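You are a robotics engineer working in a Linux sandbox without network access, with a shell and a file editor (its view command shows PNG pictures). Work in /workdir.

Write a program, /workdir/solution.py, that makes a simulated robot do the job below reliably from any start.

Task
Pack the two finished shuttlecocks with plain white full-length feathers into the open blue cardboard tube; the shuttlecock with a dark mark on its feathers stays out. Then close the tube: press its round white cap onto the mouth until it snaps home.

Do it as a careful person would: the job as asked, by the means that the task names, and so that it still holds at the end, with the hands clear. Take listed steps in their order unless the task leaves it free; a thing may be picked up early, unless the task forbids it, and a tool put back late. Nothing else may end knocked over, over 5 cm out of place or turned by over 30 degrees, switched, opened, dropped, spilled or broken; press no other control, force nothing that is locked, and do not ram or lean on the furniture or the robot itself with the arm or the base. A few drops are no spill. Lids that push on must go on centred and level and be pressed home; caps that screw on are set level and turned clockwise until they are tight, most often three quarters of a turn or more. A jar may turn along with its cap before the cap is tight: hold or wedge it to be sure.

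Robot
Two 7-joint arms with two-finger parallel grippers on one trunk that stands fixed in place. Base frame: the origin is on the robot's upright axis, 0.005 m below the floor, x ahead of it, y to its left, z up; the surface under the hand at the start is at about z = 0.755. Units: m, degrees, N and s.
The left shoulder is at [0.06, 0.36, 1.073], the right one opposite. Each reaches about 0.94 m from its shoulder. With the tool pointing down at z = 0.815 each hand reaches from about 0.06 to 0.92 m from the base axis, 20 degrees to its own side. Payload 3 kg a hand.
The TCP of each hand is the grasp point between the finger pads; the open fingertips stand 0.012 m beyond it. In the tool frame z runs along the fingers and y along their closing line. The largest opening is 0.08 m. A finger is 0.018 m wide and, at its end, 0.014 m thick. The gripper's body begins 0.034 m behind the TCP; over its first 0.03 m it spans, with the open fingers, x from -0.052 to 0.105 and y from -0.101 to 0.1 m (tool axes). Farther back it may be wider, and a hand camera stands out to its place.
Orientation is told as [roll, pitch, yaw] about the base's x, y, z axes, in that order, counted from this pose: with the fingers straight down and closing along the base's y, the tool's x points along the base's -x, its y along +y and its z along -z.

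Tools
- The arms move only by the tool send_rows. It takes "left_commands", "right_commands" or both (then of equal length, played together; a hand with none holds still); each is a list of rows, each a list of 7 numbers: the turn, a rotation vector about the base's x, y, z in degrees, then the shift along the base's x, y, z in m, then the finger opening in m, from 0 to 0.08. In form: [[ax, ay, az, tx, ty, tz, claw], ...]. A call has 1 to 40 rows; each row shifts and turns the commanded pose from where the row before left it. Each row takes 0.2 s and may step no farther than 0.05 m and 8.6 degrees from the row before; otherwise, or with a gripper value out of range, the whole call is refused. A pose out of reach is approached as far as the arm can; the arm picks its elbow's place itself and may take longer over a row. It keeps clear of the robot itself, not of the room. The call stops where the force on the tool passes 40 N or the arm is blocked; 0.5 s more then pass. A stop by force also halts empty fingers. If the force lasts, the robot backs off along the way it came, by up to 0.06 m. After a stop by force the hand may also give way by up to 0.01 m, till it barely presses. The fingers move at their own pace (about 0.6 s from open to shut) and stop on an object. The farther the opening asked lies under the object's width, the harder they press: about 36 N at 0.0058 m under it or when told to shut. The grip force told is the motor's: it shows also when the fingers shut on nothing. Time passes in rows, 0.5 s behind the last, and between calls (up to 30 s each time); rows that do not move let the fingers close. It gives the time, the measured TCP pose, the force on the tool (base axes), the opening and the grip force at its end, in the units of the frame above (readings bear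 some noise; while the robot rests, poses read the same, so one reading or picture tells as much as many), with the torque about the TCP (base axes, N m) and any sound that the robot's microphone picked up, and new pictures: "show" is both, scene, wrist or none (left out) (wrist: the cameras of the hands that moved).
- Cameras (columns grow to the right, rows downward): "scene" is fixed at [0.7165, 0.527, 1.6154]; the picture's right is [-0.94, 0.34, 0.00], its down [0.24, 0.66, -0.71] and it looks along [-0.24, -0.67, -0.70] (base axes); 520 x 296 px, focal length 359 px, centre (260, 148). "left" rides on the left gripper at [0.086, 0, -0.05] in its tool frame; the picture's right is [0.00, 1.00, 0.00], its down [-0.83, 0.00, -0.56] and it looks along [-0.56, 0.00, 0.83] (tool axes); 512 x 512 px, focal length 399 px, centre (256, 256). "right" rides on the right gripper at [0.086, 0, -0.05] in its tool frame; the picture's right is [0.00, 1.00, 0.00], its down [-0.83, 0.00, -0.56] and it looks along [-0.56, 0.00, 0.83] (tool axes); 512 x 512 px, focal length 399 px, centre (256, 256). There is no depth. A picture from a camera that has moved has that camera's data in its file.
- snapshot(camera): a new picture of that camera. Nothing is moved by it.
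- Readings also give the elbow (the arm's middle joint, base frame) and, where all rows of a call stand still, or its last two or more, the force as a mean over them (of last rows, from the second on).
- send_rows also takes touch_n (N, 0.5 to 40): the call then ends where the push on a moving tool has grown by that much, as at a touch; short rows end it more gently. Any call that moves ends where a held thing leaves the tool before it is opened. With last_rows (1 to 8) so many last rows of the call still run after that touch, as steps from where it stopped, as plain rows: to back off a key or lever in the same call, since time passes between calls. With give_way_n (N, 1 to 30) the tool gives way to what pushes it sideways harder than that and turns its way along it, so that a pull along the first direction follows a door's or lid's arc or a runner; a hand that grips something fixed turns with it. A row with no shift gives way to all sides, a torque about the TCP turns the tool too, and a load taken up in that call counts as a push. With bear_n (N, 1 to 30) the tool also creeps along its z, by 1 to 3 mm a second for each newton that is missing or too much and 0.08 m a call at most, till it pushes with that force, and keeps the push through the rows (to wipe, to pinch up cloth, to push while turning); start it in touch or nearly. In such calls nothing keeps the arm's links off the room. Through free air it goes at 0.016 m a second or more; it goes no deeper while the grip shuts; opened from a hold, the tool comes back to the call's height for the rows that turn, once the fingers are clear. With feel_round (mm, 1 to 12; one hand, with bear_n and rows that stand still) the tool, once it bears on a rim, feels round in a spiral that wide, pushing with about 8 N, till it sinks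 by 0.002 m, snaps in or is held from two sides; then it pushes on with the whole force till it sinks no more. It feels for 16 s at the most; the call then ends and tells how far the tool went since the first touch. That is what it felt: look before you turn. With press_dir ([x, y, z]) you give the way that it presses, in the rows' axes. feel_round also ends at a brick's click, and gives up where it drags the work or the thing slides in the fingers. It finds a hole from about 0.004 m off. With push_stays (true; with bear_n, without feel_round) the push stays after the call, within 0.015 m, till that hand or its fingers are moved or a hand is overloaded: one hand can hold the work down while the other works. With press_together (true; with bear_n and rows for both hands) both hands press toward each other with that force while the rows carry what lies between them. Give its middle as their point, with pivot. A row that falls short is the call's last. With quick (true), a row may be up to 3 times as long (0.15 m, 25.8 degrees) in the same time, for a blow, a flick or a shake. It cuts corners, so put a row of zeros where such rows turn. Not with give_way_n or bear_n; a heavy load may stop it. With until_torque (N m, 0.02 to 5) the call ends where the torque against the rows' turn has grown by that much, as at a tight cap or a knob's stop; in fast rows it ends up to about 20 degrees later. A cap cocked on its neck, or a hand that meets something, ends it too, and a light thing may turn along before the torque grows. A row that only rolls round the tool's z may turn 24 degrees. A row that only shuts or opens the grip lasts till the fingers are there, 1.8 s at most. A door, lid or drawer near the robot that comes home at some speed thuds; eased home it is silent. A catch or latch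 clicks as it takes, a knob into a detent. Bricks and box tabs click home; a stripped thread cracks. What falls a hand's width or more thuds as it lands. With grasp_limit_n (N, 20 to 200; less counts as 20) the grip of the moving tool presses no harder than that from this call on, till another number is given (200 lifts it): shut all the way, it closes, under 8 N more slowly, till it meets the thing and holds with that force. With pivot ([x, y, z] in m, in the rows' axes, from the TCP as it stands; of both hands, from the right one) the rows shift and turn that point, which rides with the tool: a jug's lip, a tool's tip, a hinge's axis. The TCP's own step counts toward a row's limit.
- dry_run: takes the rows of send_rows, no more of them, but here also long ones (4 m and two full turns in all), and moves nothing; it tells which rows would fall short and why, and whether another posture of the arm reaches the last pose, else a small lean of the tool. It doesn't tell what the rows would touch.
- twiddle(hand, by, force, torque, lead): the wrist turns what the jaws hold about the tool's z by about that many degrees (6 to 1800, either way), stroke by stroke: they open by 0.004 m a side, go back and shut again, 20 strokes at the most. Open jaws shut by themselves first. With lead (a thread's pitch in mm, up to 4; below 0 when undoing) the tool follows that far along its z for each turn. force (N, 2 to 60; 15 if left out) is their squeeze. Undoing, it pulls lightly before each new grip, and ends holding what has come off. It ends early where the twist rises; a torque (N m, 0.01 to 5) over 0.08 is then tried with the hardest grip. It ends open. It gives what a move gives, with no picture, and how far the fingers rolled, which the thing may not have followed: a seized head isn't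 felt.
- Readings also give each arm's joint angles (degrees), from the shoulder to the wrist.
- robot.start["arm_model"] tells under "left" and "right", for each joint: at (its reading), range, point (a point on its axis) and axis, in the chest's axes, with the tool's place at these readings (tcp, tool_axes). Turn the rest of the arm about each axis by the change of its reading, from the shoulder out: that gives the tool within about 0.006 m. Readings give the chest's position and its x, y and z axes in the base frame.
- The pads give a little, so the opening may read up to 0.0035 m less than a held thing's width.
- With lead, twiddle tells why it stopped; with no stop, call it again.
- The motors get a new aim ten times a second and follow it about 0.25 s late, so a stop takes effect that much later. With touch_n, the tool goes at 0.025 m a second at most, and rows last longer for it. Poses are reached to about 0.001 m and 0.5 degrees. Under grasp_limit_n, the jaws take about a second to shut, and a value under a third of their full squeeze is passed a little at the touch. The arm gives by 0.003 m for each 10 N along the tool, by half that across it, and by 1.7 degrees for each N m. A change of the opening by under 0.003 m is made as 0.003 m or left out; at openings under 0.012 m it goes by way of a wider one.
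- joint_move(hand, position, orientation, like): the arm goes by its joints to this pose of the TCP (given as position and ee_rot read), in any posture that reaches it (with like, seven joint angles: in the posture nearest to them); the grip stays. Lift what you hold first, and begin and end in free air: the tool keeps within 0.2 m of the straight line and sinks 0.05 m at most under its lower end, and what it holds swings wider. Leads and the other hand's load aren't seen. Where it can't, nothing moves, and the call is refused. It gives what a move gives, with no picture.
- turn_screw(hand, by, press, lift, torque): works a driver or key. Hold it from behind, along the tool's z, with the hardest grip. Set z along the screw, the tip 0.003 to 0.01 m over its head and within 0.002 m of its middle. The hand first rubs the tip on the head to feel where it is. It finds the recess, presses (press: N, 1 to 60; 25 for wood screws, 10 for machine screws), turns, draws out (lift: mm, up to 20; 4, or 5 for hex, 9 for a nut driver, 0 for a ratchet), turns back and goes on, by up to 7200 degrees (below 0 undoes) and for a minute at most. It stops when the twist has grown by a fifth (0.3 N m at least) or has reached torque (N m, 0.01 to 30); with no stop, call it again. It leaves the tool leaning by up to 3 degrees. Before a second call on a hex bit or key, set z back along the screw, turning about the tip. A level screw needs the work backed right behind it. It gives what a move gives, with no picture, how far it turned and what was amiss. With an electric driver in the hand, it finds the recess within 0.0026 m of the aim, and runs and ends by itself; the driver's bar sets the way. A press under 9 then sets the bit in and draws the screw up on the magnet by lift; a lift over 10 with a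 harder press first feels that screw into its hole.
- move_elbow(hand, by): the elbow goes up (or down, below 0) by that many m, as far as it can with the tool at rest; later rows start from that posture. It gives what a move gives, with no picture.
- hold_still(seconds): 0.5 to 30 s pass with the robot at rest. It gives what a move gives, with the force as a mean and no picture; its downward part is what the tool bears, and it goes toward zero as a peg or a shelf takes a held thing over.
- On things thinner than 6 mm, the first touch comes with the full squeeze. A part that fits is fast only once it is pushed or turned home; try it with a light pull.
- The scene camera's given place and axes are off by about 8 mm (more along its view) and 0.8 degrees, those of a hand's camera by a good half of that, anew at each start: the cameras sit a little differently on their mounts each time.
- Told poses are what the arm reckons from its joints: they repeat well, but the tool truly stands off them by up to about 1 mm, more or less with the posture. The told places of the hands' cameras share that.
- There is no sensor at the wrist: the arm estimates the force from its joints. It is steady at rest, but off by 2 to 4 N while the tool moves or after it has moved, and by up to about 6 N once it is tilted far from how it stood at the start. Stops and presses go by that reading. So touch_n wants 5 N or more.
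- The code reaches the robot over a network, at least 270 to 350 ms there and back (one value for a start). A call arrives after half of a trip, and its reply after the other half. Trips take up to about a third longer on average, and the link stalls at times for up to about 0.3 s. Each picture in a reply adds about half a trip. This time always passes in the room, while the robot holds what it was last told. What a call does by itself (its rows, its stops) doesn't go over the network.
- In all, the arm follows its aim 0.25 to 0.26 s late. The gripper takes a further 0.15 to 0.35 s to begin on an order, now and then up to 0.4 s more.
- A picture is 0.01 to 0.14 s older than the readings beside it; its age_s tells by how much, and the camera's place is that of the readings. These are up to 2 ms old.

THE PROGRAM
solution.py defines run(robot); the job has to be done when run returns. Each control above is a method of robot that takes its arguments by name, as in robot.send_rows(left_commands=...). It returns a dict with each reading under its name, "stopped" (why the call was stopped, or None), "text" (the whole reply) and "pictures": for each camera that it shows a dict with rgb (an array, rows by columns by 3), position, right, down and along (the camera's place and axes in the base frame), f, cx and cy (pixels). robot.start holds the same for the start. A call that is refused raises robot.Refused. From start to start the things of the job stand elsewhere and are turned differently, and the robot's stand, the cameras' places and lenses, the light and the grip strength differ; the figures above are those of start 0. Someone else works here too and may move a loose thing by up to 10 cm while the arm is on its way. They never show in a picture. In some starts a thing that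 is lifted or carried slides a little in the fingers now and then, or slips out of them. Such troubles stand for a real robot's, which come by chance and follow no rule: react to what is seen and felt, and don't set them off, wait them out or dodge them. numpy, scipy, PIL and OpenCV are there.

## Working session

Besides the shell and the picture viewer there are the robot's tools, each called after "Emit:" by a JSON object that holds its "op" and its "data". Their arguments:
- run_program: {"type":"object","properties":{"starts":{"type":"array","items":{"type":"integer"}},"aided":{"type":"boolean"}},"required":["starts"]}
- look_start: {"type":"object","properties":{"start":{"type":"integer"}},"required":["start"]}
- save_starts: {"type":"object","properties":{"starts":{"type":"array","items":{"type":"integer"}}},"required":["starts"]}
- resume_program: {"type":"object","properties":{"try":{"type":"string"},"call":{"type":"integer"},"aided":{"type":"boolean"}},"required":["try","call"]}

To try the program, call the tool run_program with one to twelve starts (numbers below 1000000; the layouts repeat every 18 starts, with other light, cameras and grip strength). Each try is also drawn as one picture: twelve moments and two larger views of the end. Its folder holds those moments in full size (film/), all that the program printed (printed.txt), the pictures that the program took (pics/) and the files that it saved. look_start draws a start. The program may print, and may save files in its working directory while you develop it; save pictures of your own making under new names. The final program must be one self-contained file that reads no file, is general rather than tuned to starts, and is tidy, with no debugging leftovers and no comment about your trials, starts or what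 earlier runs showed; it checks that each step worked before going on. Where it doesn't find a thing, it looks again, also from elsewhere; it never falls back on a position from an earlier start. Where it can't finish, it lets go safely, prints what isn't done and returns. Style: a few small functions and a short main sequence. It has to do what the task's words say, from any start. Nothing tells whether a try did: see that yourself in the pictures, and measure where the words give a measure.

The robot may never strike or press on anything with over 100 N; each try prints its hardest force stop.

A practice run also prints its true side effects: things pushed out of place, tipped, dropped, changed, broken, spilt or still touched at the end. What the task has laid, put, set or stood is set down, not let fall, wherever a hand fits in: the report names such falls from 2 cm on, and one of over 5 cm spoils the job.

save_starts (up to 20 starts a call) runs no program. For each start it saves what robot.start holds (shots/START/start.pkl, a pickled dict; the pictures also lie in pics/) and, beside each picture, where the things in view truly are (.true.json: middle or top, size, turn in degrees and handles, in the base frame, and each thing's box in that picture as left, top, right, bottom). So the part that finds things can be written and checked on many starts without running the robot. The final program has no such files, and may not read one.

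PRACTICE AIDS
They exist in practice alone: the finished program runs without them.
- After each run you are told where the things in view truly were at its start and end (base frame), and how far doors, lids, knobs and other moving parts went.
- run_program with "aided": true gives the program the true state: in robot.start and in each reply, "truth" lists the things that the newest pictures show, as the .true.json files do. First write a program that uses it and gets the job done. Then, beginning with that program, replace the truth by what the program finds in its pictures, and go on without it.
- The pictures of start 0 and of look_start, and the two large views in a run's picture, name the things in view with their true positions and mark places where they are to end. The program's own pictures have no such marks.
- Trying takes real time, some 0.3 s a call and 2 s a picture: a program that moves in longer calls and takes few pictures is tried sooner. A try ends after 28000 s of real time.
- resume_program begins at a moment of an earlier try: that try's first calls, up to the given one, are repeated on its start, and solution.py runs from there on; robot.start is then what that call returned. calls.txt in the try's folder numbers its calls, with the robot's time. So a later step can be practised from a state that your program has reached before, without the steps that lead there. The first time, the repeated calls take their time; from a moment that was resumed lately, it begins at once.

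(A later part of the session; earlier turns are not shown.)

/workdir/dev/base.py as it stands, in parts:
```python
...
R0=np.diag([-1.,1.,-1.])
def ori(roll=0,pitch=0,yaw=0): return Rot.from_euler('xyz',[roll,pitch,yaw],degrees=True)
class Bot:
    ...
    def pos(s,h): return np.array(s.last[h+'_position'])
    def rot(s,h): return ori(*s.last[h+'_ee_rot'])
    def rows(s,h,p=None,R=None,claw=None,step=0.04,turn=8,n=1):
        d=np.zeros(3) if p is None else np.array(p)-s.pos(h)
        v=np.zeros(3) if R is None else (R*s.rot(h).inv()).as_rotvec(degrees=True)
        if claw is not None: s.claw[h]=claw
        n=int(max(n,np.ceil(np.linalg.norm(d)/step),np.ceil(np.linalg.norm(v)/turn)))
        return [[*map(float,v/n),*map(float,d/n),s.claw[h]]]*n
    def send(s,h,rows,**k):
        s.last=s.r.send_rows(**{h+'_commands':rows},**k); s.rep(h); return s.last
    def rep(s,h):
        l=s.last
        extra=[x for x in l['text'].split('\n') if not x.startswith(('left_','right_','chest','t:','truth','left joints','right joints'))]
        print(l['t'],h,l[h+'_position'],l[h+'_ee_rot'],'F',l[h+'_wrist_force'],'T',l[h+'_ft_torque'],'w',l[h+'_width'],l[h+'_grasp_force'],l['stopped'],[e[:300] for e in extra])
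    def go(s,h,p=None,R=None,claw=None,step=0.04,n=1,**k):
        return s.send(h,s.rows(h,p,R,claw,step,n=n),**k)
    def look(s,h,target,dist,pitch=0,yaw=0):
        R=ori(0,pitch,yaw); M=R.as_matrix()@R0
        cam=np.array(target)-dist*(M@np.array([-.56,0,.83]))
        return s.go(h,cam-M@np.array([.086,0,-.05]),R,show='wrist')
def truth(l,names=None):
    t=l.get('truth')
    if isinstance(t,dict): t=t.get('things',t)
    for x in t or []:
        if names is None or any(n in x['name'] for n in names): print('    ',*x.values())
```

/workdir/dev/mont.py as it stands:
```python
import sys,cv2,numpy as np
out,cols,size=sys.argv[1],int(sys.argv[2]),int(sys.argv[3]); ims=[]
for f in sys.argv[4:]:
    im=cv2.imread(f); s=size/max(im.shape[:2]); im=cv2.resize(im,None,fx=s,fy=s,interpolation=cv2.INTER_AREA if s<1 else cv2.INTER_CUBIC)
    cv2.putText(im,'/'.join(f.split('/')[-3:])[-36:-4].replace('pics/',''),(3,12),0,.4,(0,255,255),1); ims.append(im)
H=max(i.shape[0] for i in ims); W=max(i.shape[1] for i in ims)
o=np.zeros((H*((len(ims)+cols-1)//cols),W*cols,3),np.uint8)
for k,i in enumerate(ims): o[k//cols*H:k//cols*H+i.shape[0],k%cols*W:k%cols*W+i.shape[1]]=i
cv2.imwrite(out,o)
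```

Emit:
{"op": "resume_program", "data": {"try": "004_start7", "call": 27, "aided": true}}

```text
start 7: the program ran to its end; ended at 81 s after 12 calls; force stops 0; side effects: tube/cap is still touched; picture: runs/005_start7/film.png
truly, at the start (base frame, m): shuttlecock middle [0.436, 0.275, 0.791], turned 155.0 degrees; shuttlecock tube middle [0.622, 0.153, 0.864], turned -113.0 degrees; shuttlecock middle [0.434, 0.036, 0.791], turned 52.0 degrees
truly, at the end (base frame, m): shuttlecock middle [0.623, 0.153, 0.795], turned 162.0 degrees; shuttlecock tube middle [0.622, 0.153, 0.864], turned -113.0 degrees; tube cap middle [0.663, -0.091, 0.786], turned -85.0 degrees; spoilt feather middle [0.759, 0.306, 0.755], turned -84.0 degrees; spoilt feather middle [0.784, 0.304, 0.755], turned -81.0 degrees; waste tray middle [0.793, 0.294, 0.766], turned -84.0 degrees; spoilt feather middle [0.801, 0.302, 0.755], turned -84.0 degrees; spoilt feather middle [0.825, 0.3, 0.755], turned -81.0 degrees
62.3 left [0.4487, 0.3508, 1.1505] [-0.2, 0.1, -0.2] F [1.4, 1.5, -1.9] T [-0.05, 0.18, 0.1] w 0.0799 0.2 None []
63.9 right [0.6615, -0.0916, 0.7846] [0.0, 0.2, 0.0] F [-0.7, -0.1, 1.1] T [-0.14, -0.21, -0.04] w 0.0801 0.1 None []
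65.0 right [0.6606, -0.0909, 0.7811] [0.3, -0.3, 0.0] F [-1.1, -1.1, 0.8] T [0.14, -0.2, 0.19] w 0.0801 0.0 None []
67.0 right [0.6611, -0.0905, 0.775] [0.0, -0.4, 0.0] F [-1.1, -1.9, -0.1] T [0.2, -0.16, -0.01] w 0.0801 0.0 stopped in row 6 (right hand): the force on the tool changed by as much as was asked; the commanded pose now lies on the row's line, as far along as the tool got ["stopped in row 6 (right hand): the force on the tool changed by as much as was asked; the commanded pose now lies on the row's line, as far along as the tool got"]
     tube cap [0.662, -0.091, 0.756] [0.08, 0.08, 0.014] -84.0 0 [0.749, 0.763]
68.3 right [0.6464, -0.0912, 0.7839] [-0.3, 0.1, 0.0] F [-1.0, 0.0, -0.8] T [0.05, -0.23, 0.03] w 0.0801 0.1 None []
69.4 right [0.6474, -0.0911, 0.7806] [0.4, 0.0, -0.1] F [-0.1, -0.5, 0.5] T [0.05, -0.04, -0.03] w 0.0801 0.0 None []
72.0 right [0.6477, -0.0908, 0.7641] [-0.3, 0.1, 0.0] F [-0.9, -0.6, 0.7] T [0.06, -0.18, 0.1] w 0.0801 0.0 None []
     tube cap [0.662, -0.09, 0.756] [0.08, 0.08, 0.014] -84.0 0 [0.749, 0.763]
73.2 right [0.643, -0.0924, 0.7833] [0.3, 0.0, 0.3] F [-1.6, -1.8, -1.1] T [0.23, -0.16, -0.02] w 0.0801 0.1 None []
74.2 right [0.6428, -0.0898, 0.7815] [0.0, 0.3, -0.2] F [-1.7, 0.1, -0.1] T [0.04, -0.34, 0.08] w 0.0801 0.1 None []
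77.1 right [0.6427, -0.0906, 0.7635] [-0.2, -0.3, 0.3] F [-1.3, -0.8, 0.2] T [0.07, -0.19, 0.12] w 0.0801 0.0 None []
     tube cap [0.662, -0.09, 0.756] [0.08, 0.08, 0.014] -84.0 0 [0.749, 0.763]
79.5 right [0.6427, -0.0906, 0.7636] [-0.2, -0.3, 0.3] F [-1.4, -0.8, 0.3] T [0.06, -0.2, 0.13] w 0.075 18.7 None []
     tube cap [0.662, -0.09, 0.756] [0.08, 0.08, 0.014] -84.0 0 [0.749, 0.763]
80.7 right [0.6434, -0.0917, 0.7934] [0.2, 0.0, -0.2] F [-1.0, -0.8, -1.3] T [0.06, -0.23, -0.02] w 0.075 18.5 None []
     tube cap [0.663, -0.091, 0.785] [0.08, 0.08, 0.014] -85.0 1 [0.778, 0.793]
```

```bash
cd /workdir; python3 dev/mont.py dev/m.png 3 512 $(ls runs/005_start7/pics/*.png | tail -5 | sed -n '1p;3p;5p')
```

```text
(no output)
```

View /workdir/dev/m.png

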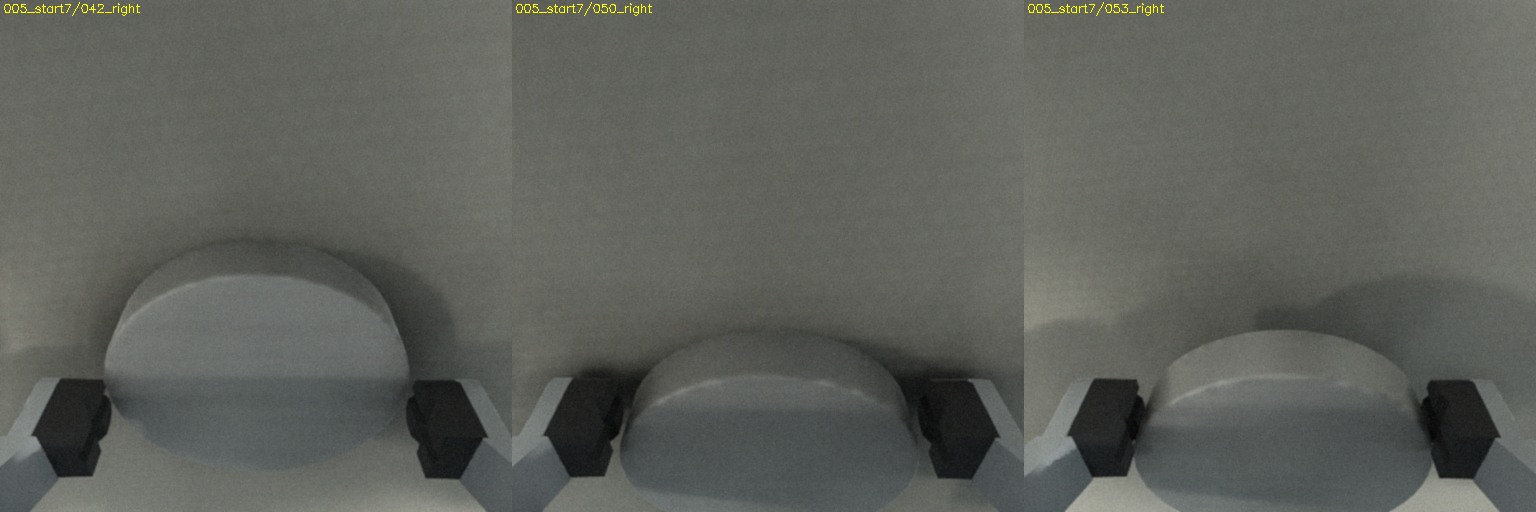

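```bash
cd /workdir; tail -1 runs/005_start7/calls.txt; sed -i "s/l\['stopped'\],\[e\[:300\] for e in extra\]/[e.replace('the commanded pose now lies on the row\\\\'s line, as far along as the tool got','')[:300] for e in extra]/" dev/base.py; cat dev/base.py > solution.py; cat >> solution.py <<'E'
def run(robot):
    b=Bot(robot); h='right'; b.claw[h]=.06
    T=np.array([.622,.153,.979]); o=np.array([-.0196,-.0007,.0145])
    b.go(h,[.62,-.08,1.03],ori())
    b.go(h,T+o+[0,0,.03],ori())
    for e in [(0,0),(0,.0015),(0,.003),(0,.005),(.003,0),(-.003,0)]:
        print(e)
        b.go(h,T+o+[*e,.004],ori(),n=3)
        truth(b.go(h,T+o+[*e,-.014],ori(),step=.001,touch_n=5,show='wrist'),['cap','tube'])
        b.go(h,b.pos(h)*[1,1,0]+[0,0,T[2]+o[2]+.004],step=.005)
E
```

```text
39 80.7 s send_rows
```

Emit:
{"op": "resume_program", "data": {"try": "005_start7", "call": 39, "aided": true}}

```text
start 7: the program ran to its end; ended at 118 s after 20 calls; force stops 0; side effects: none; picture: runs/006_start7/film.png
truly, at the start (base frame, m): shuttlecock middle [0.436, 0.275, 0.791], turned 155.0 degrees; shuttlecock tube middle [0.622, 0.153, 0.864], turned -113.0 degrees; shuttlecock middle [0.434, 0.036, 0.791], turned 52.0 degrees
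truly, at the end (base frame, m): shuttlecock tube middle [0.622, 0.153, 0.864], turned -113.0 degrees; tube cap middle [0.736, 0.185, 0.774], turned -71.0 degrees; spoilt feather middle [0.759, 0.306, 0.755], turned -84.0 degrees; spoilt feather middle [0.784, 0.304, 0.755], turned -81.0 degrees; waste tray middle [0.793, 0.294, 0.766], turned -84.0 degrees; spoilt feather middle [0.801, 0.302, 0.755], turned -84.0 degrees; spoilt feather middle [0.825, 0.3, 0.755], turned -81.0 degrees
, -0.19] w 0.0712 17.1 []
(0, 0.003)
97.3 right [0.6025, 0.1562, 0.9978] [0.0, 0.3, -0.4] F [-1.6, -0.1, -0.8] T [0.0, -0.24, -0.22] w 0.0712 18.4 []
99.8 right [0.6028, 0.1556, 0.9943] [0.2, -0.2, 0.1] F [-2.0, -0.3, 0.6] T [0.12, -0.24, -0.08] w 0.0712 17.5 ['stopped in row 8 (right hand): the force on the tool changed by as much as was asked; ']
     shuttlecock tube [0.622, 0.153, 0.864] [0.073, 0.073, 0.23] -113.0 0 [0.749, 0.979]
     tube cap [0.628, 0.156, 0.987] [0.08, 0.08, 0.014] -89.0 1 [0.979, 0.995]
100.9 right [0.6028, 0.1556, 0.9974] [0.2, -0.1, 0.1] F [-1.9, -0.8, -0.2] T [0.08, -0.24, -0.19] w 0.0712 17.8 []
(0, 0.005)
102.3 right [0.6012, 0.1574, 0.9975] [0.2, -0.1, 0.1] F [-2.3, -0.8, 0.4] T [0.18, -0.34, -0.16] w 0.0712 17.3 []
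104.7 right [0.6024, 0.1572, 0.9908] [-0.2, 0.0, -0.3] F [-1.5, -0.4, 2.2] T [0.05, -0.2, -0.02] w 0.066 0.0 ['heard: thud', 'stopped in row 9 (right hand): the held thing left the tool; the commanded pose is now the measured one']
     shuttlecock tube [0.622, 0.153, 0.864] [0.073, 0.073, 0.23] -113.0 0 [0.749, 0.979]
     tube cap [0.738, 0.206, 0.791] [0.08, 0.08, 0.014] -101.0 153 [0.765, 0.817]
106.0 right [0.6024, 0.157, 0.9973] [-0.1, 0.1, -0.3] F [-1.4, -1.0, -0.6] T [0.19, -0.29, -0.21] w 0.0598 0.1 []
(0.003, 0)
107.4 right [0.6054, 0.1522, 0.9983] [-0.1, 0.1, -0.3] F [-1.4, -1.1, -0.6] T [0.06, -0.1, -0.07] w 0.0598 0.2 []
110.6 right [0.6061, 0.1527, 0.9909] [-0.1, 0.1, 0.2] F [-1.9, -0.4, 0.7] T [0.06, -0.28, -0.01] w 0.0598 0.3 ['stopped in row 11 (right hand): the force on the tool changed by as much as was asked; ']
     shuttlecock tube [0.622, 0.153, 0.864] [0.073, 0.073, 0.23] -113.0 0 [0.749, 0.979]
     tube cap [0.736, 0.185, 0.774] [0.08, 0.08, 0.014] -71.0 151 [0.741, 0.808]
111.9 right [0.6057, 0.1526, 0.9978] [-0.1, 0.1, 0.3] F [-3.2, -0.5, -1.0] T [0.03, -0.35, -0.19] w 0.0598 0.1 []
(-0.003, 0)
113.4 right [0.5994, 0.1517, 0.9969] [0.1, -0.2, -0.1] F [-1.0, 0.3, -0.4] T [0.05, -0.06, -0.01] w 0.0598 0.1 []
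116.3 right [0.5993, 0.1518, 0.9907] [0.1, -0.2, -0.1] F [-1.0, -0.7, 1.4] T [0.01, -0.12, 0.02] w 0.0598 0.4 ['stopped in row 11 (right hand): the force on the tool changed by as much as was asked; ']
     shuttlecock tube [0.622, 0.153, 0.864] [0.073, 0.073, 0.23] -113.0 0 [0.749, 0.979]
     tube cap [0.736, 0.185, 0.774] [0.08, 0.08, 0.014] -71.0 151 [0.741, 0.808]
117.7 right [0.5991, 0.1516, 0.9974] [0.1, -0.2, -0.1] F [-2.1, -1.0, -1.2] T [0.15, -0.31, -0.27] w 0.0598 0.0 []
```

```bash
cd /workdir; head -16 runs/006_start7/printed.txt | cut -c1-170;  python3 dev/mont.py dev/m.png 3 512 $(ls runs/006_start7/pics/*.png | tail -6 | head -3)
```

```text
83.5 right [0.6197, -0.0793, 1.0307] [-0.1, 0.2, -0.2] F [-1.5, -0.2, -0.7] T [0.04, -0.1, -0.03] w 0.0712 17.4 []
85.5 right [0.603, 0.1516, 1.0228] [0.0, -0.1, 0.1] F [-1.3, -2.0, 0.0] T [0.17, -0.31, -0.09] w 0.0712 17.1 []
(0, 0)
87.0 right [0.6018, 0.1519, 0.9978] [0.1, -0.1, 0.1] F [-1.4, 0.6, 1.6] T [-0.07, -0.18, 0.03] w 0.0712 18.1 []
89.6 right [0.602, 0.1521, 0.9945] [0.1, -0.1, 0.1] F [-0.9, 0.2, 1.8] T [-0.08, -0.16, 0.05] w 0.0712 18.2 ['stopped in row 9 (right hand): the force on the tool changed
     shuttlecock tube [0.622, 0.153, 0.864] [0.073, 0.073, 0.23] -113.0 0 [0.749, 0.979]
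     tube cap [0.627, 0.153, 0.986] [0.08, 0.08, 0.014] -89.0 2 [0.978, 0.995]
90.9 right [0.602, 0.152, 0.998] [0.1, -0.1, 0.1] F [-0.8, -0.3, 0.6] T [0.0, -0.17, -0.05] w 0.0712 17.4 []
(0, 0.0015)
92.3 right [0.6019, 0.1547, 0.9967] [0.1, -0.1, 0.1] F [-0.9, -0.7, 0.3] T [0.05, -0.23, -0.08] w 0.0712 17.6 []
94.7 right [0.6019, 0.1537, 0.9941] [-0.5, 0.1, 0.1] F [-0.7, -0.9, -0.2] T [0.21, -0.18, -0.05] w 0.0712 17.3 ['stopped in row 8 (right hand): the force on the tool chan
     shuttlecock tube [0.622, 0.153, 0.864] [0.073, 0.073, 0.23] -113.0 0 [0.749, 0.979]
     tube cap [0.627, 0.154, 0.986] [0.08, 0.08, 0.014] -89.0 0 [0.979, 0.993]
95.8 right [0.602, 0.1536, 0.9971] [-0.4, 0.0, 0.1] F [-1.5, -0.8, -0.9] T [0.12, -0.24, -0.19] w 0.0712 17.1 []
(0, 0.003)
97.3 right [0.6025, 0.1562, 0.9978] [0.0, 0.3, -0.4] F [-1.6, -0.1, -0.8] T [0.0, -0.24, -0.22] w 0.0712 18.4 []
```

View /workdir/dev/m.png

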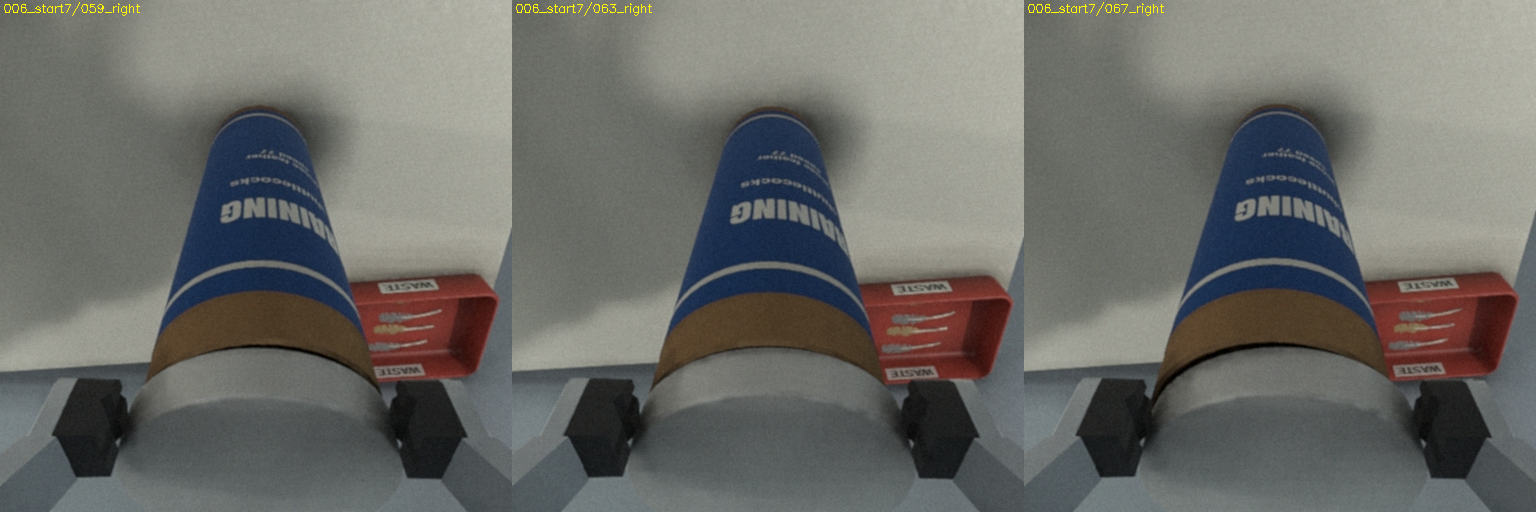

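```bash
cd /workdir; cat dev/base.py > solution.py; cat >> solution.py <<'E'
def run(robot):
    b=Bot(robot); h='right'; b.claw[h]=.08
    C=np.array([.662,-.0905,.7635])
    for off in [-.012,-.008,-.004,0,.004]:
        truth(b.go(h,C+[off,0,0],ori(),step=.002,show='wrist'),['cap'])
    truth(b.go(h,claw=.06,n=4,grasp_limit_n=20,show='wrist'),['cap'])
    truth(b.go(h,[.62,-.08,1.03],ori(),show='wrist'),['cap'])
E
```

```text
(no output)
```

Emit:
{"op": "resume_program", "data": {"try": "005_start7", "call": 37, "aided": true}}

```text
start 7: the program ran to its end; ended at 90 s after 7 calls; force stops 0; side effects: tube/cap is still touched; picture: runs/007_start7/film.png
truly, at the start (base frame, m): shuttlecock middle [0.436, 0.275, 0.791], turned 155.0 degrees; shuttlecock tube middle [0.622, 0.153, 0.864], turned -113.0 degrees; shuttlecock middle [0.434, 0.036, 0.791], turned 52.0 degrees
truly, at the end (base frame, m): shuttlecock tube middle [0.622, 0.153, 0.864], turned -113.0 degrees; tube cap middle [0.616, -0.08, 1.023], turned -84.0 degrees; feather middle [0.552, -0.241, 0.751], turned -48.0 degrees; feather middle [0.804, -0.275, 0.751], turned 119.0 degrees
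78.9 right [0.6506, -0.0906, 0.7625] [0.2, -0.1, -0.2] F [-1.9, -0.5, 0.1] T [-0.1, -0.34, 0.06] w 0.0801 0.0 []
     tube cap [0.662, -0.091, 0.756] [0.08, 0.08, 0.014] -84.0 0 [0.749, 0.763]
80.3 right [0.6535, -0.0902, 0.7642] [0.0, 0.4, -0.2] F [-2.1, -1.2, -0.6] T [-0.02, -0.3, 0.03] w 0.0801 0.0 []
     tube cap [0.662, -0.091, 0.756] [0.08, 0.08, 0.014] -84.0 0 [0.749, 0.763]
81.9 right [0.6588, -0.0908, 0.7633] [-0.2, -0.3, 0.3] F [-1.3, -0.3, 0.2] T [0.05, -0.17, 0.02] w 0.0801 0.0 []
     tube cap [0.662, -0.091, 0.756] [0.08, 0.08, 0.014] -84.0 0 [0.749, 0.763]
83.3 right [0.6616, -0.0907, 0.7637] [0.2, -0.1, -0.2] F [-1.2, -0.2, 0.0] T [-0.04, -0.06, 0.05] w 0.0801 0.1 []
     tube cap [0.662, -0.091, 0.756] [0.08, 0.08, 0.014] -84.0 0 [0.749, 0.763]
84.9 right [0.6665, -0.0903, 0.7637] [0.0, 0.4, 0.4] F [-1.1, 0.6, -0.8] T [-0.07, -0.03, 0.1] w 0.0801 0.1 []
     tube cap [0.663, -0.09, 0.756] [0.08, 0.08, 0.014] -83.0 0 [0.749, 0.763]
87.1 right [0.6664, -0.0901, 0.7635] [0.0, 0.4, 0.3] F [-1.1, 0.7, -0.7] T [-0.11, -0.05, 0.11] w 0.0785 19.7 []
     tube cap [0.663, -0.09, 0.756] [0.08, 0.08, 0.014] -83.0 0 [0.749, 0.763]
89.5 right [0.6196, -0.0799, 1.0303] [0.0, 0.0, -0.1] F [-1.4, -0.4, -1.0] T [0.03, -0.14, 0.02] w 0.0785 19.3 []
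     tube cap [0.616, -0.08, 1.023] [0.08, 0.08, 0.014] -84.0 0 [1.015, 1.03]
```

```bash
cd /workdir; sed -i "s/\[:300\] for e in extra/.replace('the force on the tool changed by as much as was asked','TOUCH')[:300] for e in extra/" dev/base.py; cat dev/base.py > solution.py; cat >> solution.py <<'E'
def run(robot):
    b=Bot(robot); h='right'; b.claw[h]=.06
    T=np.array([.622,.153,.979]); o=np.array([.0035,0,.0145])
    b.go(h,T+o+[0,0,.03],ori())
    for e in [(0,.003),(0,-.003),(0,.002),(0,-.002),(0,.001),(0,0)]:
        print(e)
        b.go(h,T+o+[*e,.004],ori(),n=3)
        truth(b.go(h,T+o+[*e,-.014],ori(),step=.001,touch_n=5,show='wrist'),['cap'])
        truth(b.go(h,b.pos(h)*[1,1,0]+[0,0,T[2]+o[2]+.004],step=.005,show='wrist'),['cock tube'])
E
```

```text
(no output)
```

Emit:
{"op": "resume_program", "data": {"try": "007_start7", "call": 44, "aided": true}}

```text
start 7: the program ran to its end; ended at 121 s after 19 calls; force stops 0; side effects: tube/cap is still touched; picture: runs/008_start7/film.png
truly, at the start (base frame, m): shuttlecock middle [0.436, 0.275, 0.791], turned 155.0 degrees; shuttlecock tube middle [0.622, 0.153, 0.864], turned -113.0 degrees; shuttlecock middle [0.434, 0.036, 0.791], turned 52.0 degrees
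truly, at the end (base frame, m): shuttlecock tube middle [0.622, 0.153, 0.864], turned -113.0 degrees; tube cap middle [0.622, 0.154, 0.987], turned -80.0 degrees; spoilt feather middle [0.759, 0.306, 0.755], turned -84.0 degrees; spoilt feather middle [0.784, 0.304, 0.755], turned -81.0 degrees; waste tray middle [0.793, 0.294, 0.766], turned -84.0 degrees; spoilt feather middle [0.801, 0.302, 0.755], turned -84.0 degrees; spoilt feather middle [0.825, 0.3, 0.755], turned -81.0 degrees
, 0.151, 0.986] [0.08, 0.08, 0.014] -80.0 1 [0.978, 0.993]
101.5 right [0.6256, 0.1503, 0.9976] [0.1, 0.0, -0.2] F [-1.8, -0.2, -1.7] T [0.15, -0.36, -0.13] w 0.0779 17.3 []
     shuttlecock tube [0.622, 0.153, 0.864] [0.073, 0.073, 0.23] -113.0 0 [0.749, 0.979]
(0, 0.002)
103.1 right [0.6252, 0.1544, 0.9973] [0.1, 0.0, 0.3] F [-2.2, 0.0, -0.8] T [0.04, -0.33, -0.08] w 0.0779 17.5 []
105.1 right [0.6248, 0.1543, 0.9959] [-0.1, 0.0, 0.3] F [-1.8, -0.4, -0.7] T [0.11, -0.23, 0.08] w 0.0779 17.1 ['stopped in row 6 (right hand): TOUCH; ']
     tube cap [0.621, 0.155, 0.986] [0.08, 0.08, 0.014] -80.0 0 [0.979, 0.993]
106.3 right [0.625, 0.1544, 0.9967] [-0.1, 0.0, 0.3] F [-1.8, -0.4, -0.6] T [0.1, -0.18, 0.0] w 0.0779 17.7 []
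     shuttlecock tube [0.622, 0.153, 0.864] [0.073, 0.073, 0.23] -113.0 0 [0.749, 0.979]
(0, -0.002)
107.9 right [0.6253, 0.1517, 0.9981] [-0.1, 0.0, -0.2] F [-1.9, 0.2, -1.1] T [0.03, -0.11, -0.06] w 0.0779 17.9 []
110.2 right [0.6259, 0.1518, 0.9953] [0.1, 0.0, -0.2] F [-2.5, 0.1, -0.3] T [-0.02, -0.24, 0.11] w 0.0779 17.2 ['stopped in row 7 (right hand): TOUCH; ']
     tube cap [0.622, 0.152, 0.986] [0.08, 0.08, 0.014] -80.0 1 [0.978, 0.993]
111.4 right [0.6258, 0.1516, 0.9977] [0.2, 0.0, -0.2] F [-1.5, 0.2, -0.6] T [0.05, -0.19, -0.02] w 0.0779 17.7 []
     shuttlecock tube [0.622, 0.153, 0.864] [0.073, 0.073, 0.23] -113.0 0 [0.749, 0.979]
(0, 0.001)
112.9 right [0.6258, 0.1534, 0.997] [0.1, 0.0, -0.2] F [-1.2, 0.1, -0.2] T [0.04, -0.2, -0.01] w 0.0779 17.3 []
114.9 right [0.6257, 0.1533, 0.9954] [-0.3, 0.2, 0.1] F [-1.3, -1.1, -0.6] T [0.2, -0.17, -0.01] w 0.0779 17.5 ['stopped in row 6 (right hand): TOUCH; ']
     tube cap [0.622, 0.154, 0.986] [0.08, 0.08, 0.014] -80.0 0 [0.978, 0.993]
116.1 right [0.6259, 0.1534, 0.9977] [-0.3, 0.2, 0.1] F [-0.8, -1.6, -0.7] T [0.24, -0.15, -0.08] w 0.0779 17.4 []
     shuttlecock tube [0.622, 0.153, 0.864] [0.073, 0.073, 0.23] -113.0 0 [0.749, 0.979]
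(0, 0)
117.7 right [0.6255, 0.1534, 0.9974] [0.0, -0.2, 0.1] F [-1.5, -1.9, -1.3] T [0.31, -0.24, -0.07] w 0.0779 17.1 []
119.8 right [0.6256, 0.1534, 0.996] [0.0, -0.2, 0.1] F [-1.0, -1.2, -0.1] T [0.17, -0.12, 0.06] w 0.0779 17.6 ['stopped in row 6 (right hand): TOUCH; ']
     tube cap [0.622, 0.154, 0.986] [0.08, 0.08, 0.014] -80.0 0 [0.979, 0.993]
121.0 right [0.6253, 0.1535, 0.9968] [0.0, -0.2, 0.1] F [-1.3, -1.4, -1.1] T [0.19, -0.11, 0.01] w 0.0779 17.7 []
     shuttlecock tube [0.622, 0.153, 0.864] [0.073, 0.073, 0.23] -113.0 0 [0.749, 0.979]
```

```bash
cd /workdir; head -12 runs/008_start7/printed.txt | cut -c1-150; cat dev/base.py > solution.py; cat >> solution.py <<'E'
def run(robot):
    b=Bot(robot); h='right'; b.claw[h]=.06
    for f in [4,8,12,18,24,30]:
        truth(b.send(h,[[0,0,0,0,0,0,.06]]*8,bear_n=f,show='wrist'),['cap'])
E
```

```text
91.6 right [0.6262, 0.1519, 1.024] [-0.3, -0.4, -0.3] F [-1.4, -1.5, -0.1] T [0.0, -0.21, -0.11] w 0.078 17.5 []
(0, 0.003)
93.0 right [0.6249, 0.1567, 0.997] [0.2, -0.2, 0.3] F [-1.9, -1.3, -0.5] T [0.2, -0.3, 0.04] w 0.0779 17.9 []
95.0 right [0.6251, 0.1566, 0.996] [0.1, -0.1, 0.3] F [-1.7, -0.6, 0.4] T [0.18, -0.3, 0.02] w 0.0779 17.4 ['stopped in row 6 (right hand): TOUCH; ']
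     tube cap [0.621, 0.157, 0.986] [0.08, 0.08, 0.014] -80.0 1 [0.979, 0.994]
96.2 right [0.6254, 0.1565, 0.9969] [0.2, -0.1, 0.3] F [-1.9, -0.6, -0.2] T [0.18, -0.31, 0.01] w 0.0779 17.6 []
     shuttlecock tube [0.622, 0.153, 0.864] [0.073, 0.073, 0.23] -113.0 0 [0.749, 0.979]
(0, -0.003)
97.9 right [0.6255, 0.1497, 0.9978] [-0.1, 0.3, -0.2] F [-1.6, 0.1, -1.4] T [0.08, -0.21, -0.09] w 0.0779 17.4 []
100.3 right [0.6254, 0.15, 0.9955] [0.1, 0.0, -0.2] F [-1.5, -0.1, -0.3] T [0.14, -0.32, -0.02] w 0.0779 17.5 ['stopped in row 8 (right hand): TOUCH; 
     tube cap [0.622, 0.151, 0.986] [0.08, 0.08, 0.014] -80.0 1 [0.978, 0.993]
101.5 right [0.6256, 0.1503, 0.9976] [0.1, 0.0, -0.2] F [-1.8, -0.2, -1.7] T [0.15, -0.36, -0.13] w 0.0779 17.3 []
```

Emit:
{"op": "resume_program", "data": {"try": "008_start7", "call": 62, "aided": true}}

```text
start 7: the program ran to its end; ended at 136 s after 6 calls; force stops 0; side effects: tube/cap is still touched; picture: runs/009_start7/film.png
truly, at the start (base frame, m): shuttlecock middle [0.436, 0.275, 0.791], turned 155.0 degrees; shuttlecock tube middle [0.622, 0.153, 0.864], turned -113.0 degrees; shuttlecock middle [0.434, 0.036, 0.791], turned 52.0 degrees
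truly, at the end (base frame, m): shuttlecock tube middle [0.622, 0.154, 0.864], turned -112.0 degrees; tube cap middle [0.622, 0.154, 0.975], turned -79.0 degrees; spoilt feather middle [0.759, 0.306, 0.755], turned -84.0 degrees; spoilt feather middle [0.784, 0.304, 0.755], turned -81.0 degrees; waste tray middle [0.793, 0.294, 0.766], turned -84.0 degrees; spoilt feather middle [0.801, 0.302, 0.755], turned -84.0 degrees; spoilt feather middle [0.825, 0.3, 0.755], turned -81.0 degrees
123.0 right [0.6253, 0.1536, 0.9933] [-0.4, -0.2, -0.2] F [-1.2, -0.7, 4.0] T [-0.01, -0.13, 0.06] w 0.0785 19.2 []
     tube cap [0.622, 0.154, 0.985] [0.08, 0.08, 0.014] -84.0 0 [0.978, 0.993]
125.6 right [0.6256, 0.154, 0.9835] [0.1, 0.0, -0.2] F [-1.4, -1.4, 5.6] T [0.11, -0.13, 0.15] w 0.0785 19.1 []
     tube cap [0.622, 0.154, 0.976] [0.08, 0.08, 0.014] -84.0 0 [0.969, 0.983]
128.2 right [0.6259, 0.1544, 0.9833] [0.1, -0.2, -0.2] F [-1.4, -1.7, 12.2] T [-0.02, -0.03, 0.09] w 0.0785 19.2 []
     tube cap [0.622, 0.155, 0.976] [0.08, 0.08, 0.014] -84.0 0 [0.969, 0.983]
130.9 right [0.6259, 0.1539, 0.982] [0.1, -0.4, -0.3] F [-1.7, -1.5, 18.3] T [-0.14, -0.02, 0.13] w 0.0785 19.3 ['heard: snap']
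     tube cap [0.622, 0.154, 0.975] [0.08, 0.08, 0.014] -84.0 0 [0.968, 0.982]
133.5 right [0.6265, 0.1544, 0.9818] [0.1, -0.6, -0.3] F [-2.4, -2.4, 25.0] T [-0.3, 0.02, 0.09] w 0.0785 19.1 []
     tube cap [0.623, 0.155, 0.975] [0.08, 0.08, 0.014] -84.0 0 [0.968, 0.982]
136.0 right [0.6263, 0.1541, 0.9631] [0.2, -0.5, -0.2] F [0.2, -0.8, 14.8] T [0.05, 0.03, 0.01] w 0.0779 17.2 []
     tube cap [0.622, 0.155, 0.975] [0.08, 0.08, 0.014] -79.0 0 [0.968, 0.982]
```

```bash
cd /workdir; cat dev/base.py > solution.py; cat >> solution.py <<'E'
def run(robot):
    b=Bot(robot); h='right'; b.claw[h]=.06
    T=np.array([.622,.153,.979]); o=np.array([.0035,0,.0145])
    for e in [(0,.004),(0,.003),(0,.002),(0,-.003),(0,-.002)]:
        print(e)
        b.r.send_rows(right_commands=b.rows(h,T+o+[*e,.003],ori(),n=3))
        truth(b.send(h,[[0,0,0,0,0,0,.06]]*12,bear_n=8,show='wrist'),['tube'])
        b.last=b.r.send_rows(right_commands=b.rows(h,b.pos(h)*[1,1,0]+[0,0,T[2]+o[2]+.005],step=.003))
E
```

```text
(no output)
```

Emit:
{"op": "resume_program", "data": {"try": "008_start7", "call": 45, "aided": true}}

```text
start 7: the program ran to its end; ended at 122 s after 15 calls; force stops 0; side effects: tube/cap is still touched; picture: runs/010_start7/film.png
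truly, at the start (base frame, m): shuttlecock middle [0.436, 0.275, 0.791], turned 155.0 degrees; shuttlecock tube middle [0.622, 0.153, 0.864], turned -113.0 degrees; shuttlecock middle [0.434, 0.036, 0.791], turned 52.0 degrees
truly, at the end (base frame, m): shuttlecock tube middle [0.622, 0.154, 0.864], turned -113.0 degrees; tube cap middle [0.621, 0.152, 0.986], turned -83.0 degrees; spoilt feather middle [0.759, 0.306, 0.755], turned -84.0 degrees; spoilt feather middle [0.784, 0.304, 0.755], turned -81.0 degrees; waste tray middle [0.793, 0.294, 0.766], turned -84.0 degrees; spoilt feather middle [0.801, 0.302, 0.755], turned -84.0 degrees; spoilt feather middle [0.825, 0.3, 0.755], turned -81.0 degrees
(0, 0.004)
96.3 right [0.6254, 0.1579, 0.9932] [0.1, -0.3, 0.3] F [-1.2, -1.7, 7.6] T [-0.01, -0.12, 0.03] w 0.0785 19.5 []
     shuttlecock tube [0.622, 0.153, 0.864] [0.073, 0.073, 0.23] -113.0 0 [0.749, 0.979]
     tube cap [0.622, 0.158, 0.986] [0.08, 0.08, 0.014] -83.0 0 [0.979, 0.993]
(0, 0.003)
102.5 right [0.626, 0.1565, 0.9934] [-0.1, 0.0, 0.3] F [-1.6, -0.7, 7.5] T [-0.07, -0.15, -0.04] w 0.0785 19.4 []
     shuttlecock tube [0.622, 0.154, 0.864] [0.073, 0.073, 0.23] -113.0 0 [0.749, 0.979]
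     tube cap [0.622, 0.157, 0.986] [0.08, 0.08, 0.014] -83.0 0 [0.978, 0.993]
(0, 0.002)
108.5 right [0.6255, 0.1547, 0.993] [-0.3, 0.0, -0.2] F [-2.0, -1.0, 8.5] T [-0.07, -0.09, -0.07] w 0.0785 19.5 []
     shuttlecock tube [0.622, 0.153, 0.864] [0.073, 0.073, 0.23] -113.0 0 [0.749, 0.979]
     tube cap [0.622, 0.155, 0.986] [0.08, 0.08, 0.014] -84.0 0 [0.978, 0.993]
(0, -0.003)
114.5 right [0.625, 0.1507, 0.9929] [0.3, -0.2, -0.2] F [-1.5, -0.6, 8.0] T [0.15, -0.17, 0.04] w 0.0785 19.0 []
     shuttlecock tube [0.622, 0.154, 0.864] [0.073, 0.073, 0.23] -113.0 0 [0.749, 0.979]
     tube cap [0.621, 0.151, 0.986] [0.08, 0.08, 0.014] -84.0 0 [0.979, 0.993]
(0, -0.002)
120.5 right [0.6252, 0.152, 0.9931] [0.5, 0.0, 0.3] F [-0.7, -0.9, 7.5] T [0.21, -0.09, 0.03] w 0.0785 19.5 []
     shuttlecock tube [0.622, 0.154, 0.864] [0.073, 0.073, 0.23] -113.0 0 [0.749, 0.979]
     tube cap [0.621, 0.152, 0.986] [0.08, 0.08, 0.014] -83.0 0 [0.978, 0.993]
```

```bash
cd /workdir; cat dev/base.py > solution.py; cat >> solution.py <<'E'
def run(robot):
    b=Bot(robot); h='right'; b.claw[h]=.06
    T=np.array([.622,.1535,.979]); o=np.array([.0038,0,.0145])
    for e,f in [((0,.0015),8),((.0015,-.0015),8),((-.002,.002),4),((.003,0),4)]:
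        print(e,f)
        b.r.send_rows(right_commands=b.rows(h,T+o+[*e,.003],ori(),n=3))
        truth(b.send(h,[[0,0,0,0,0,0,.06]]*6,bear_n=f,feel_round=4,show='wrist'),['tube'])
        b.last=b.r.send_rows(right_commands=b.rows(h,b.pos(h)*[1,1,0]+[0,0,T[2]+o[2]+.005],step=.003))
E
```

```text
(no output)
```

Emit:
{"op": "resume_program", "data": {"try": "008_start7", "call": 45, "aided": true}}

```text
start 7: the program ran to its end; ended at 174 s after 12 calls; force stops 0; side effects: tube/cap is still touched; picture: runs/011_start7/film.png
truly, at the start (base frame, m): shuttlecock middle [0.436, 0.275, 0.791], turned 155.0 degrees; shuttlecock tube middle [0.622, 0.153, 0.864], turned -113.0 degrees; shuttlecock middle [0.434, 0.036, 0.791], turned 52.0 degrees
truly, at the end (base frame, m): shuttlecock tube middle [0.623, 0.153, 0.864], turned -115.0 degrees; tube cap middle [0.625, 0.154, 0.988], turned -80.0 degrees; spoilt feather middle [0.759, 0.306, 0.755], turned -84.0 degrees; spoilt feather middle [0.784, 0.304, 0.755], turned -81.0 degrees; waste tray middle [0.793, 0.294, 0.766], turned -84.0 degrees; spoilt feather middle [0.801, 0.302, 0.755], turned -84.0 degrees; spoilt feather middle [0.825, 0.3, 0.755], turned -81.0 degrees
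(0, 0.0015) 8
110.3 right [0.6263, 0.1552, 0.9946] [0.0, 0.0, 0.2] F [-3.7, -1.1, 7.6] T [-0.05, -0.25, -0.08] w 0.078 17.9 ['the right tool went since the first touch: [0.0008, 0.0001, -0.0013]']
     shuttlecock tube [0.623, 0.153, 0.864] [0.073, 0.073, 0.23] -113.0 0 [0.749, 0.979]
     tube cap [0.623, 0.155, 0.986] [0.08, 0.08, 0.014] -80.0 0 [0.979, 0.993]
(0.0015, -0.0015) 8
130.5 right [0.6282, 0.1539, 0.9854] [-0.1, -0.8, -1.5] F [-1.5, 0.5, 2.7] T [-0.12, -0.21, -0.05] w 0.078 17.5 ['the right tool went since the first touch: [0.0012, 0.001, -0.0092]', 'stopped in row 6 (right hand): it sank and bears again, or is held from two sides; the commanded pose is now the measured one']
     shuttlecock tube [0.623, 0.153, 0.864] [0.073, 0.073, 0.23] -115.0 1 [0.749, 0.98]
     tube cap [0.625, 0.154, 0.977] [0.08, 0.08, 0.014] -81.0 1 [0.969, 0.985]
(-0.002, 0.002) 4
151.6 right [0.6271, 0.1571, 0.994] [-0.2, -0.2, 0.1] F [-2.2, -0.2, 4.5] T [-0.08, -0.08, 0.04] w 0.078 17.6 ['the right tool went since the first touch: [0.0025, 0.0006, -0.001]']
     shuttlecock tube [0.624, 0.153, 0.864] [0.073, 0.073, 0.23] -115.0 1 [0.749, 0.98]
     tube cap [0.624, 0.157, 0.986] [0.08, 0.08, 0.014] -79.0 1 [0.979, 0.994]
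(0.003, 0) 4
172.3 right [0.6283, 0.1537, 0.9934] [-0.2, 0.2, -0.4] F [-1.1, -0.8, 2.8] T [-0.08, -0.14, 0.0] w 0.078 16.9 ['the right tool went since the first touch: [0.0001, 0.0001, 0.0002]']
     shuttlecock tube [0.622, 0.153, 0.864] [0.073, 0.073, 0.23] -115.0 0 [0.749, 0.979]
     tube cap [0.625, 0.154, 0.986] [0.08, 0.08, 0.014] -80.0 2 [0.977, 0.994]
```

```bash
cd /workdir; cat dev/base.py > solution.py; cat >> solution.py <<'E'
def wristd(h,p,R):
    S=np.array([.06,.36 if h=='left' else -.36,1.073]); z=(R.as_matrix()@R0)[:,2]
    v=np.array(p)-.207*z-S; a=v@z; r=np.linalg.norm(v-a*z)
    return np.hypot(a,r-.088)
def run(robot):
    b=Bot(robot); h='right'
    b.look(h,[.9,-.88,.76],.2,-15,-30); print(wristd(h,b.pos(h),b.rot(h)),b.last[h+'_joint angles'])
    b.look(h,[.9,-.68,.76],.15,-15,-20); print(wristd(h,b.pos(h),b.rot(h)),b.last[h+'_joint angles'])
    b.go(h,[.7,-.2,1.05],ori(0,-20,23))
    r=robot.dry_run(right_commands=b.rows(h,[.857,-.013,1.03],ori(0,-10,23)))
    print({k:v for k,v in r.items() if k!='pictures'})
    for t in (35,30,25,20):
        b.go(h,[.857,-.013,1.01],ori(0,-t,23),n=3); print(wristd(h,[.857,-.013,1.01],ori(0,-t,23)),wristd(h,b.pos(h),b.rot(h)),b.last[h+'_joint angles'])
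    b.go(h,[.5,-.2,1.1],ori(0,0,0))
    b.look('left',[.5,-.2,1.17],.4,-56,-90)
    b.go(h,[.5,-.2,1.1],ori(0,0,90)); robot.snapshot(camera='left')
    b.go('left',[.45,.35,1.15],ori())
    b.go(h,[.55,-.1,.85],ori(0,-45,23))
    b.go(h,[.55,-.1,.75],ori(0,-45,23),step=.004,touch_n=6)
    b.go(h,[.5,-.1,.9],ori(0,0,23))
    b.go(h,[.45,-.15,.85],ori(0,55,80))
    b.go(h,[.45,-.15,.75],ori(0,55,80),step=.004,touch_n=6)
E
```

```text
(no output)
```

Emit:
{"op": "run_program", "data": {"starts": [1], "aided": true}}

```text
start 1: the program ran to its end; ended at 54 s after 18 calls; force stops 0; side effects: none; picture: runs/012_start1/film.png
truly, at the start (base frame, m): shuttlecock middle [0.463, 0.105, 0.784], turned 24.0 degrees; shuttlecock tube middle [0.857, -0.013, 0.856], turned -84.0 degrees; shuttlecock middle [0.772, -0.146, 0.784], turned 131.0 degrees; feather middle [0.599, -0.289, 0.743], turned -53.0 degrees
truly, at the end (base frame, m): shuttlecock middle [0.463, 0.105, 0.784], turned 24.0 degrees; shuttlecock tube middle [0.857, -0.013, 0.856], turned -84.0 degrees; shuttlecock middle [0.772, -0.146, 0.784], turned 131.0 degrees; tube cap middle [0.66, -0.149, 0.748], turned -88.0 degrees; feather middle [0.613, -0.398, 0.749], turned 123.0 degrees; feather middle [0.642, -0.389, 0.744], turned 143.0 degrees; feather middle [0.605, -0.449, 0.759], turned 159.0 degrees; feather middle [0.605, -0.467, 0.759], turned 177.0 degrees; feather middle [0.629, -0.466, 0.76], turned -174.0 degrees; stalk frame middle [0.708, -0.402, 0.761], turned 95.0 degrees; stalk frame middle [0.708, -0.411, 0.758], turned 95.0 degrees; feather middle [0.596, -0.498, 0.743], turned -168.0 degrees; stalk frame middle [0.709, -0.421, 0.756], turned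 95.0 degrees; feather middle [0.636, -0.492, 0.75], turned 175.0 degrees; feather middle [0.604, -0.501, 0.752], turned -139.0 degrees; feather middle [0.613, -0.5, 0.753], turned -144.0 degrees
9, 0.744], 'size': [0.066, 0.015, 0.006], 'yaw': 143.0, 'tilt': 16, 'foot_top_z': [0.739, 0.749]}, {'name': 'feather', 'centre': [0.847, -0.342, 0.744], 'size': [0.056, 0.017, 0.006], 'yaw': 114.0, 'tilt': 15, 'foot_top_z': [0.739, 0.749]}, {'name': 'feather', 'centre': [0.613, -0.398, 0.749], 'size': [0.069, 0.017, 0.005], 'yaw': 123.0, 'tilt': 31, 'foot_top_z': [0.738, 0.76]}, {'name': 'stalk frame', 'centre': [0.709, -0.421, 0.756], 'size': [0.039, 0.039, 0.04], 'yaw': 95.0, 'tilt': 78, 'foot_top_z': [0.733, 0.78]}, {'name': 'feather', 'centre': [0.605, -0.449, 0.759], 'size': [0.068, 0.017, 0.005], 'yaw': 159.0, 'tilt': 23, 'foot_top_z': [0.743, 0.774]}]}
13.6 right [0.8567, -0.0132, 1.0107] [0.1, -34.8, 23.2] F [1.8, -0.3, -0.3] T [-0.03, 0.17, 0.05] w 0.08 0.1 []
0.680766030711587 0.6809374635524243 [21.0, 50.0, 3.9, 64.4, -4.9, 30.9, 2.8]
15.8 right [0.8566, -0.0111, 1.0096] [-0.1, -30.5, 23.2] F [0.9, 0.1, 0.3] T [-0.05, 0.24, -0.12] w 0.08 0.1 []
0.6933331586852531 0.6923561758661108 [21.4, 52.3, 3.9, 58.4, -4.8, 38.9, 2.6]
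17.2 right [0.8576, -0.0132, 1.01] [0.2, -24.8, 22.7] F [0.7, 1.0, -0.8] T [-0.16, -0.02, -0.16] w 0.08 0.0 []
0.7074507995345666 0.7085073518422861 [21.6, 57.4, 4.0, 46.6, -4.3, 51.3, 2.2]
18.8 right [0.8557, -0.0132, 1.0099] [0.2, -20.9, 22.7] F [2.3, -0.8, -0.5] T [-0.09, 0.09, -0.08] w 0.08 0.1 []
0.7229240649930389 0.7187693299220778 [22.7, 69.8, 3.9, 22.5, -4.1, 66.9, 1.5]
22.6 right [0.5001, -0.2005, 1.0998] [-0.1, -0.2, 0.2] F [0.4, -0.2, -0.9] T [-0.06, 0.09, 0.04] w 0.08 0.0 []
26.1 left [0.5001, 0.1108, 1.2135] [0.7, -56.0, -90.8] F [0.2, -0.9, 2.2] T [0.19, -0.23, -0.09] w 0.08 0.0 []
29.5 right [0.4995, -0.2002, 1.1007] [0.0, 0.0, 90.0] F [0.2, 0.7, 0.5] T [0.0, -0.09, 0.07] w 0.08 0.1 []
33.5 left [0.4493, 0.3511, 1.1496] [-0.2, -0.1, 0.2] F [-1.0, -1.2, 1.6] T [0.12, -0.22, -0.12] w 0.08 0.1 []
37.1 right [0.5505, -0.1, 0.8493] [0.1, -44.8, 22.8] F [2.2, -0.2, 0.9] T [0.05, 0.32, -0.05] w 0.08 0.0 []
42.1 right [0.5502, -0.1001, 0.774] [0.1, -44.7, 22.8] F [1.7, -0.8, 1.1] T [-0.05, 0.28, -0.05] w 0.08 0.1 ['stopped in row 21 (right hand): TOUCH; ']
45.0 right [0.4993, -0.1011, 0.9003] [0.3, -0.3, 23.3] F [0.3, 0.5, -0.9] T [-0.1, -0.01, -0.05] w 0.08 0.1 []
47.9 right [0.4509, -0.1496, 0.8498] [0.3, 55.0, 80.2] F [0.0, 1.0, 1.1] T [0.19, 0.14, 0.13] w 0.08 0.0 []
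53.6 right [0.4513, -0.1494, 0.7587] [-0.7, 54.9, 79.3] F [1.0, 1.7, 1.8] T [0.06, 0.16, -0.01] w 0.08 0.0 ['stopped in row 25 (right hand): TOUCH; ']
```

```bash
cd /workdir; head -6 runs/012_start1/printed.txt | cut -c1-500;  python3 dev/mont.py dev/m.png 2 600 $(ls runs/012_start1/pics/*.png | grep -v 000_); cat runs/012_start1/pics/0[01]*_left.json
```

```text
4.5 right [0.8086, -0.7638, 0.9119] [-0.6, -12.8, -25.4] F [0.8, 0.2, -0.5] T [-0.04, -0.05, -0.15] w 0.08 0.1 ['right hand out of reach, approached as far as the arm can: row 17 (row 17: the arm is stretched; short by 0.031 m and 1.0 degrees)']
0.7191584808025738 [-26.0, 72.8, -7.9, 28.6, 8.2, 66.0, -4.6]
5.8 right [0.8195, -0.7471, 0.8983] [-0.5, -13.2, -24.9] F [1.9, 0.9, -0.8] T [-0.07, 0.18, -0.08] w 0.08 0.0 ['right hand out of reach, approached as far as the arm can: row 1 (row 1: the arm is stretched; short by 0.012 m and 0.0 degrees)']
0.7195175425109491 [-25.2, 74.7, -6.6, 27.3, 6.8, 65.0, -3.4]
11.0 right [0.6996, -0.2012, 1.0493] [-0.1, -19.9, 23.1] F [2.2, 0.1, -0.1] T [0.04, 0.06, 0.01] w 0.08 0.1 []
{'stopped': None, 'text': 'right hand would fall short: row 6, 7 (row 6: the arm is stretched; short by 0.006 m and 0.0 degrees; no clear posture reaches the last pose from here)', 'right hand would fall short': 'row 6, 7 (row 6: the arm is stretched; short by 0.006 m and 0.0 degrees; no clear posture reaches the last pose from here)', 'truth': [{'name': 'shuttlecock', 'centre': [0.463, 0.105, 0.784], 'size': [0.065, 0.065, 0.085], 'yaw': 24.0, 'tilt': 0, 'foot_top_z': [0.741, 0.826]}, {'name': 
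{"position": [0.4594, 0.1702, 1.3203], "right": [0.0007, 1.0, 0.0007], "down": [0.8259, -0.001, 0.5639], "along": [0.5639, 0.0002, -0.8259], "f": 398.8, "cx": 256.0, "cy": 256.0, "age_s": 0.076}{"position": [0.5003, 0.2008, 1.1699], "right": [1.0, -0.0048, 0.0084], "down": [-0.0084, 0.0027, 1.0], "along": [-0.0048, -1.0, 0.0026], "f": 398.8, "cx": 256.0, "cy": 256.0, "age_s": 0.099}{"position": [0.4999, 0.2011, 1.1697], "right": [1.0, -0.0023, 0.0049], "down": [-0.0049, 0.0013, 1.0], "along": [-0.0023, -1.0, 0.0013], "f": 398.8, "cx": 256.0, "cy": 256.0, "age_s": 0.074}
```

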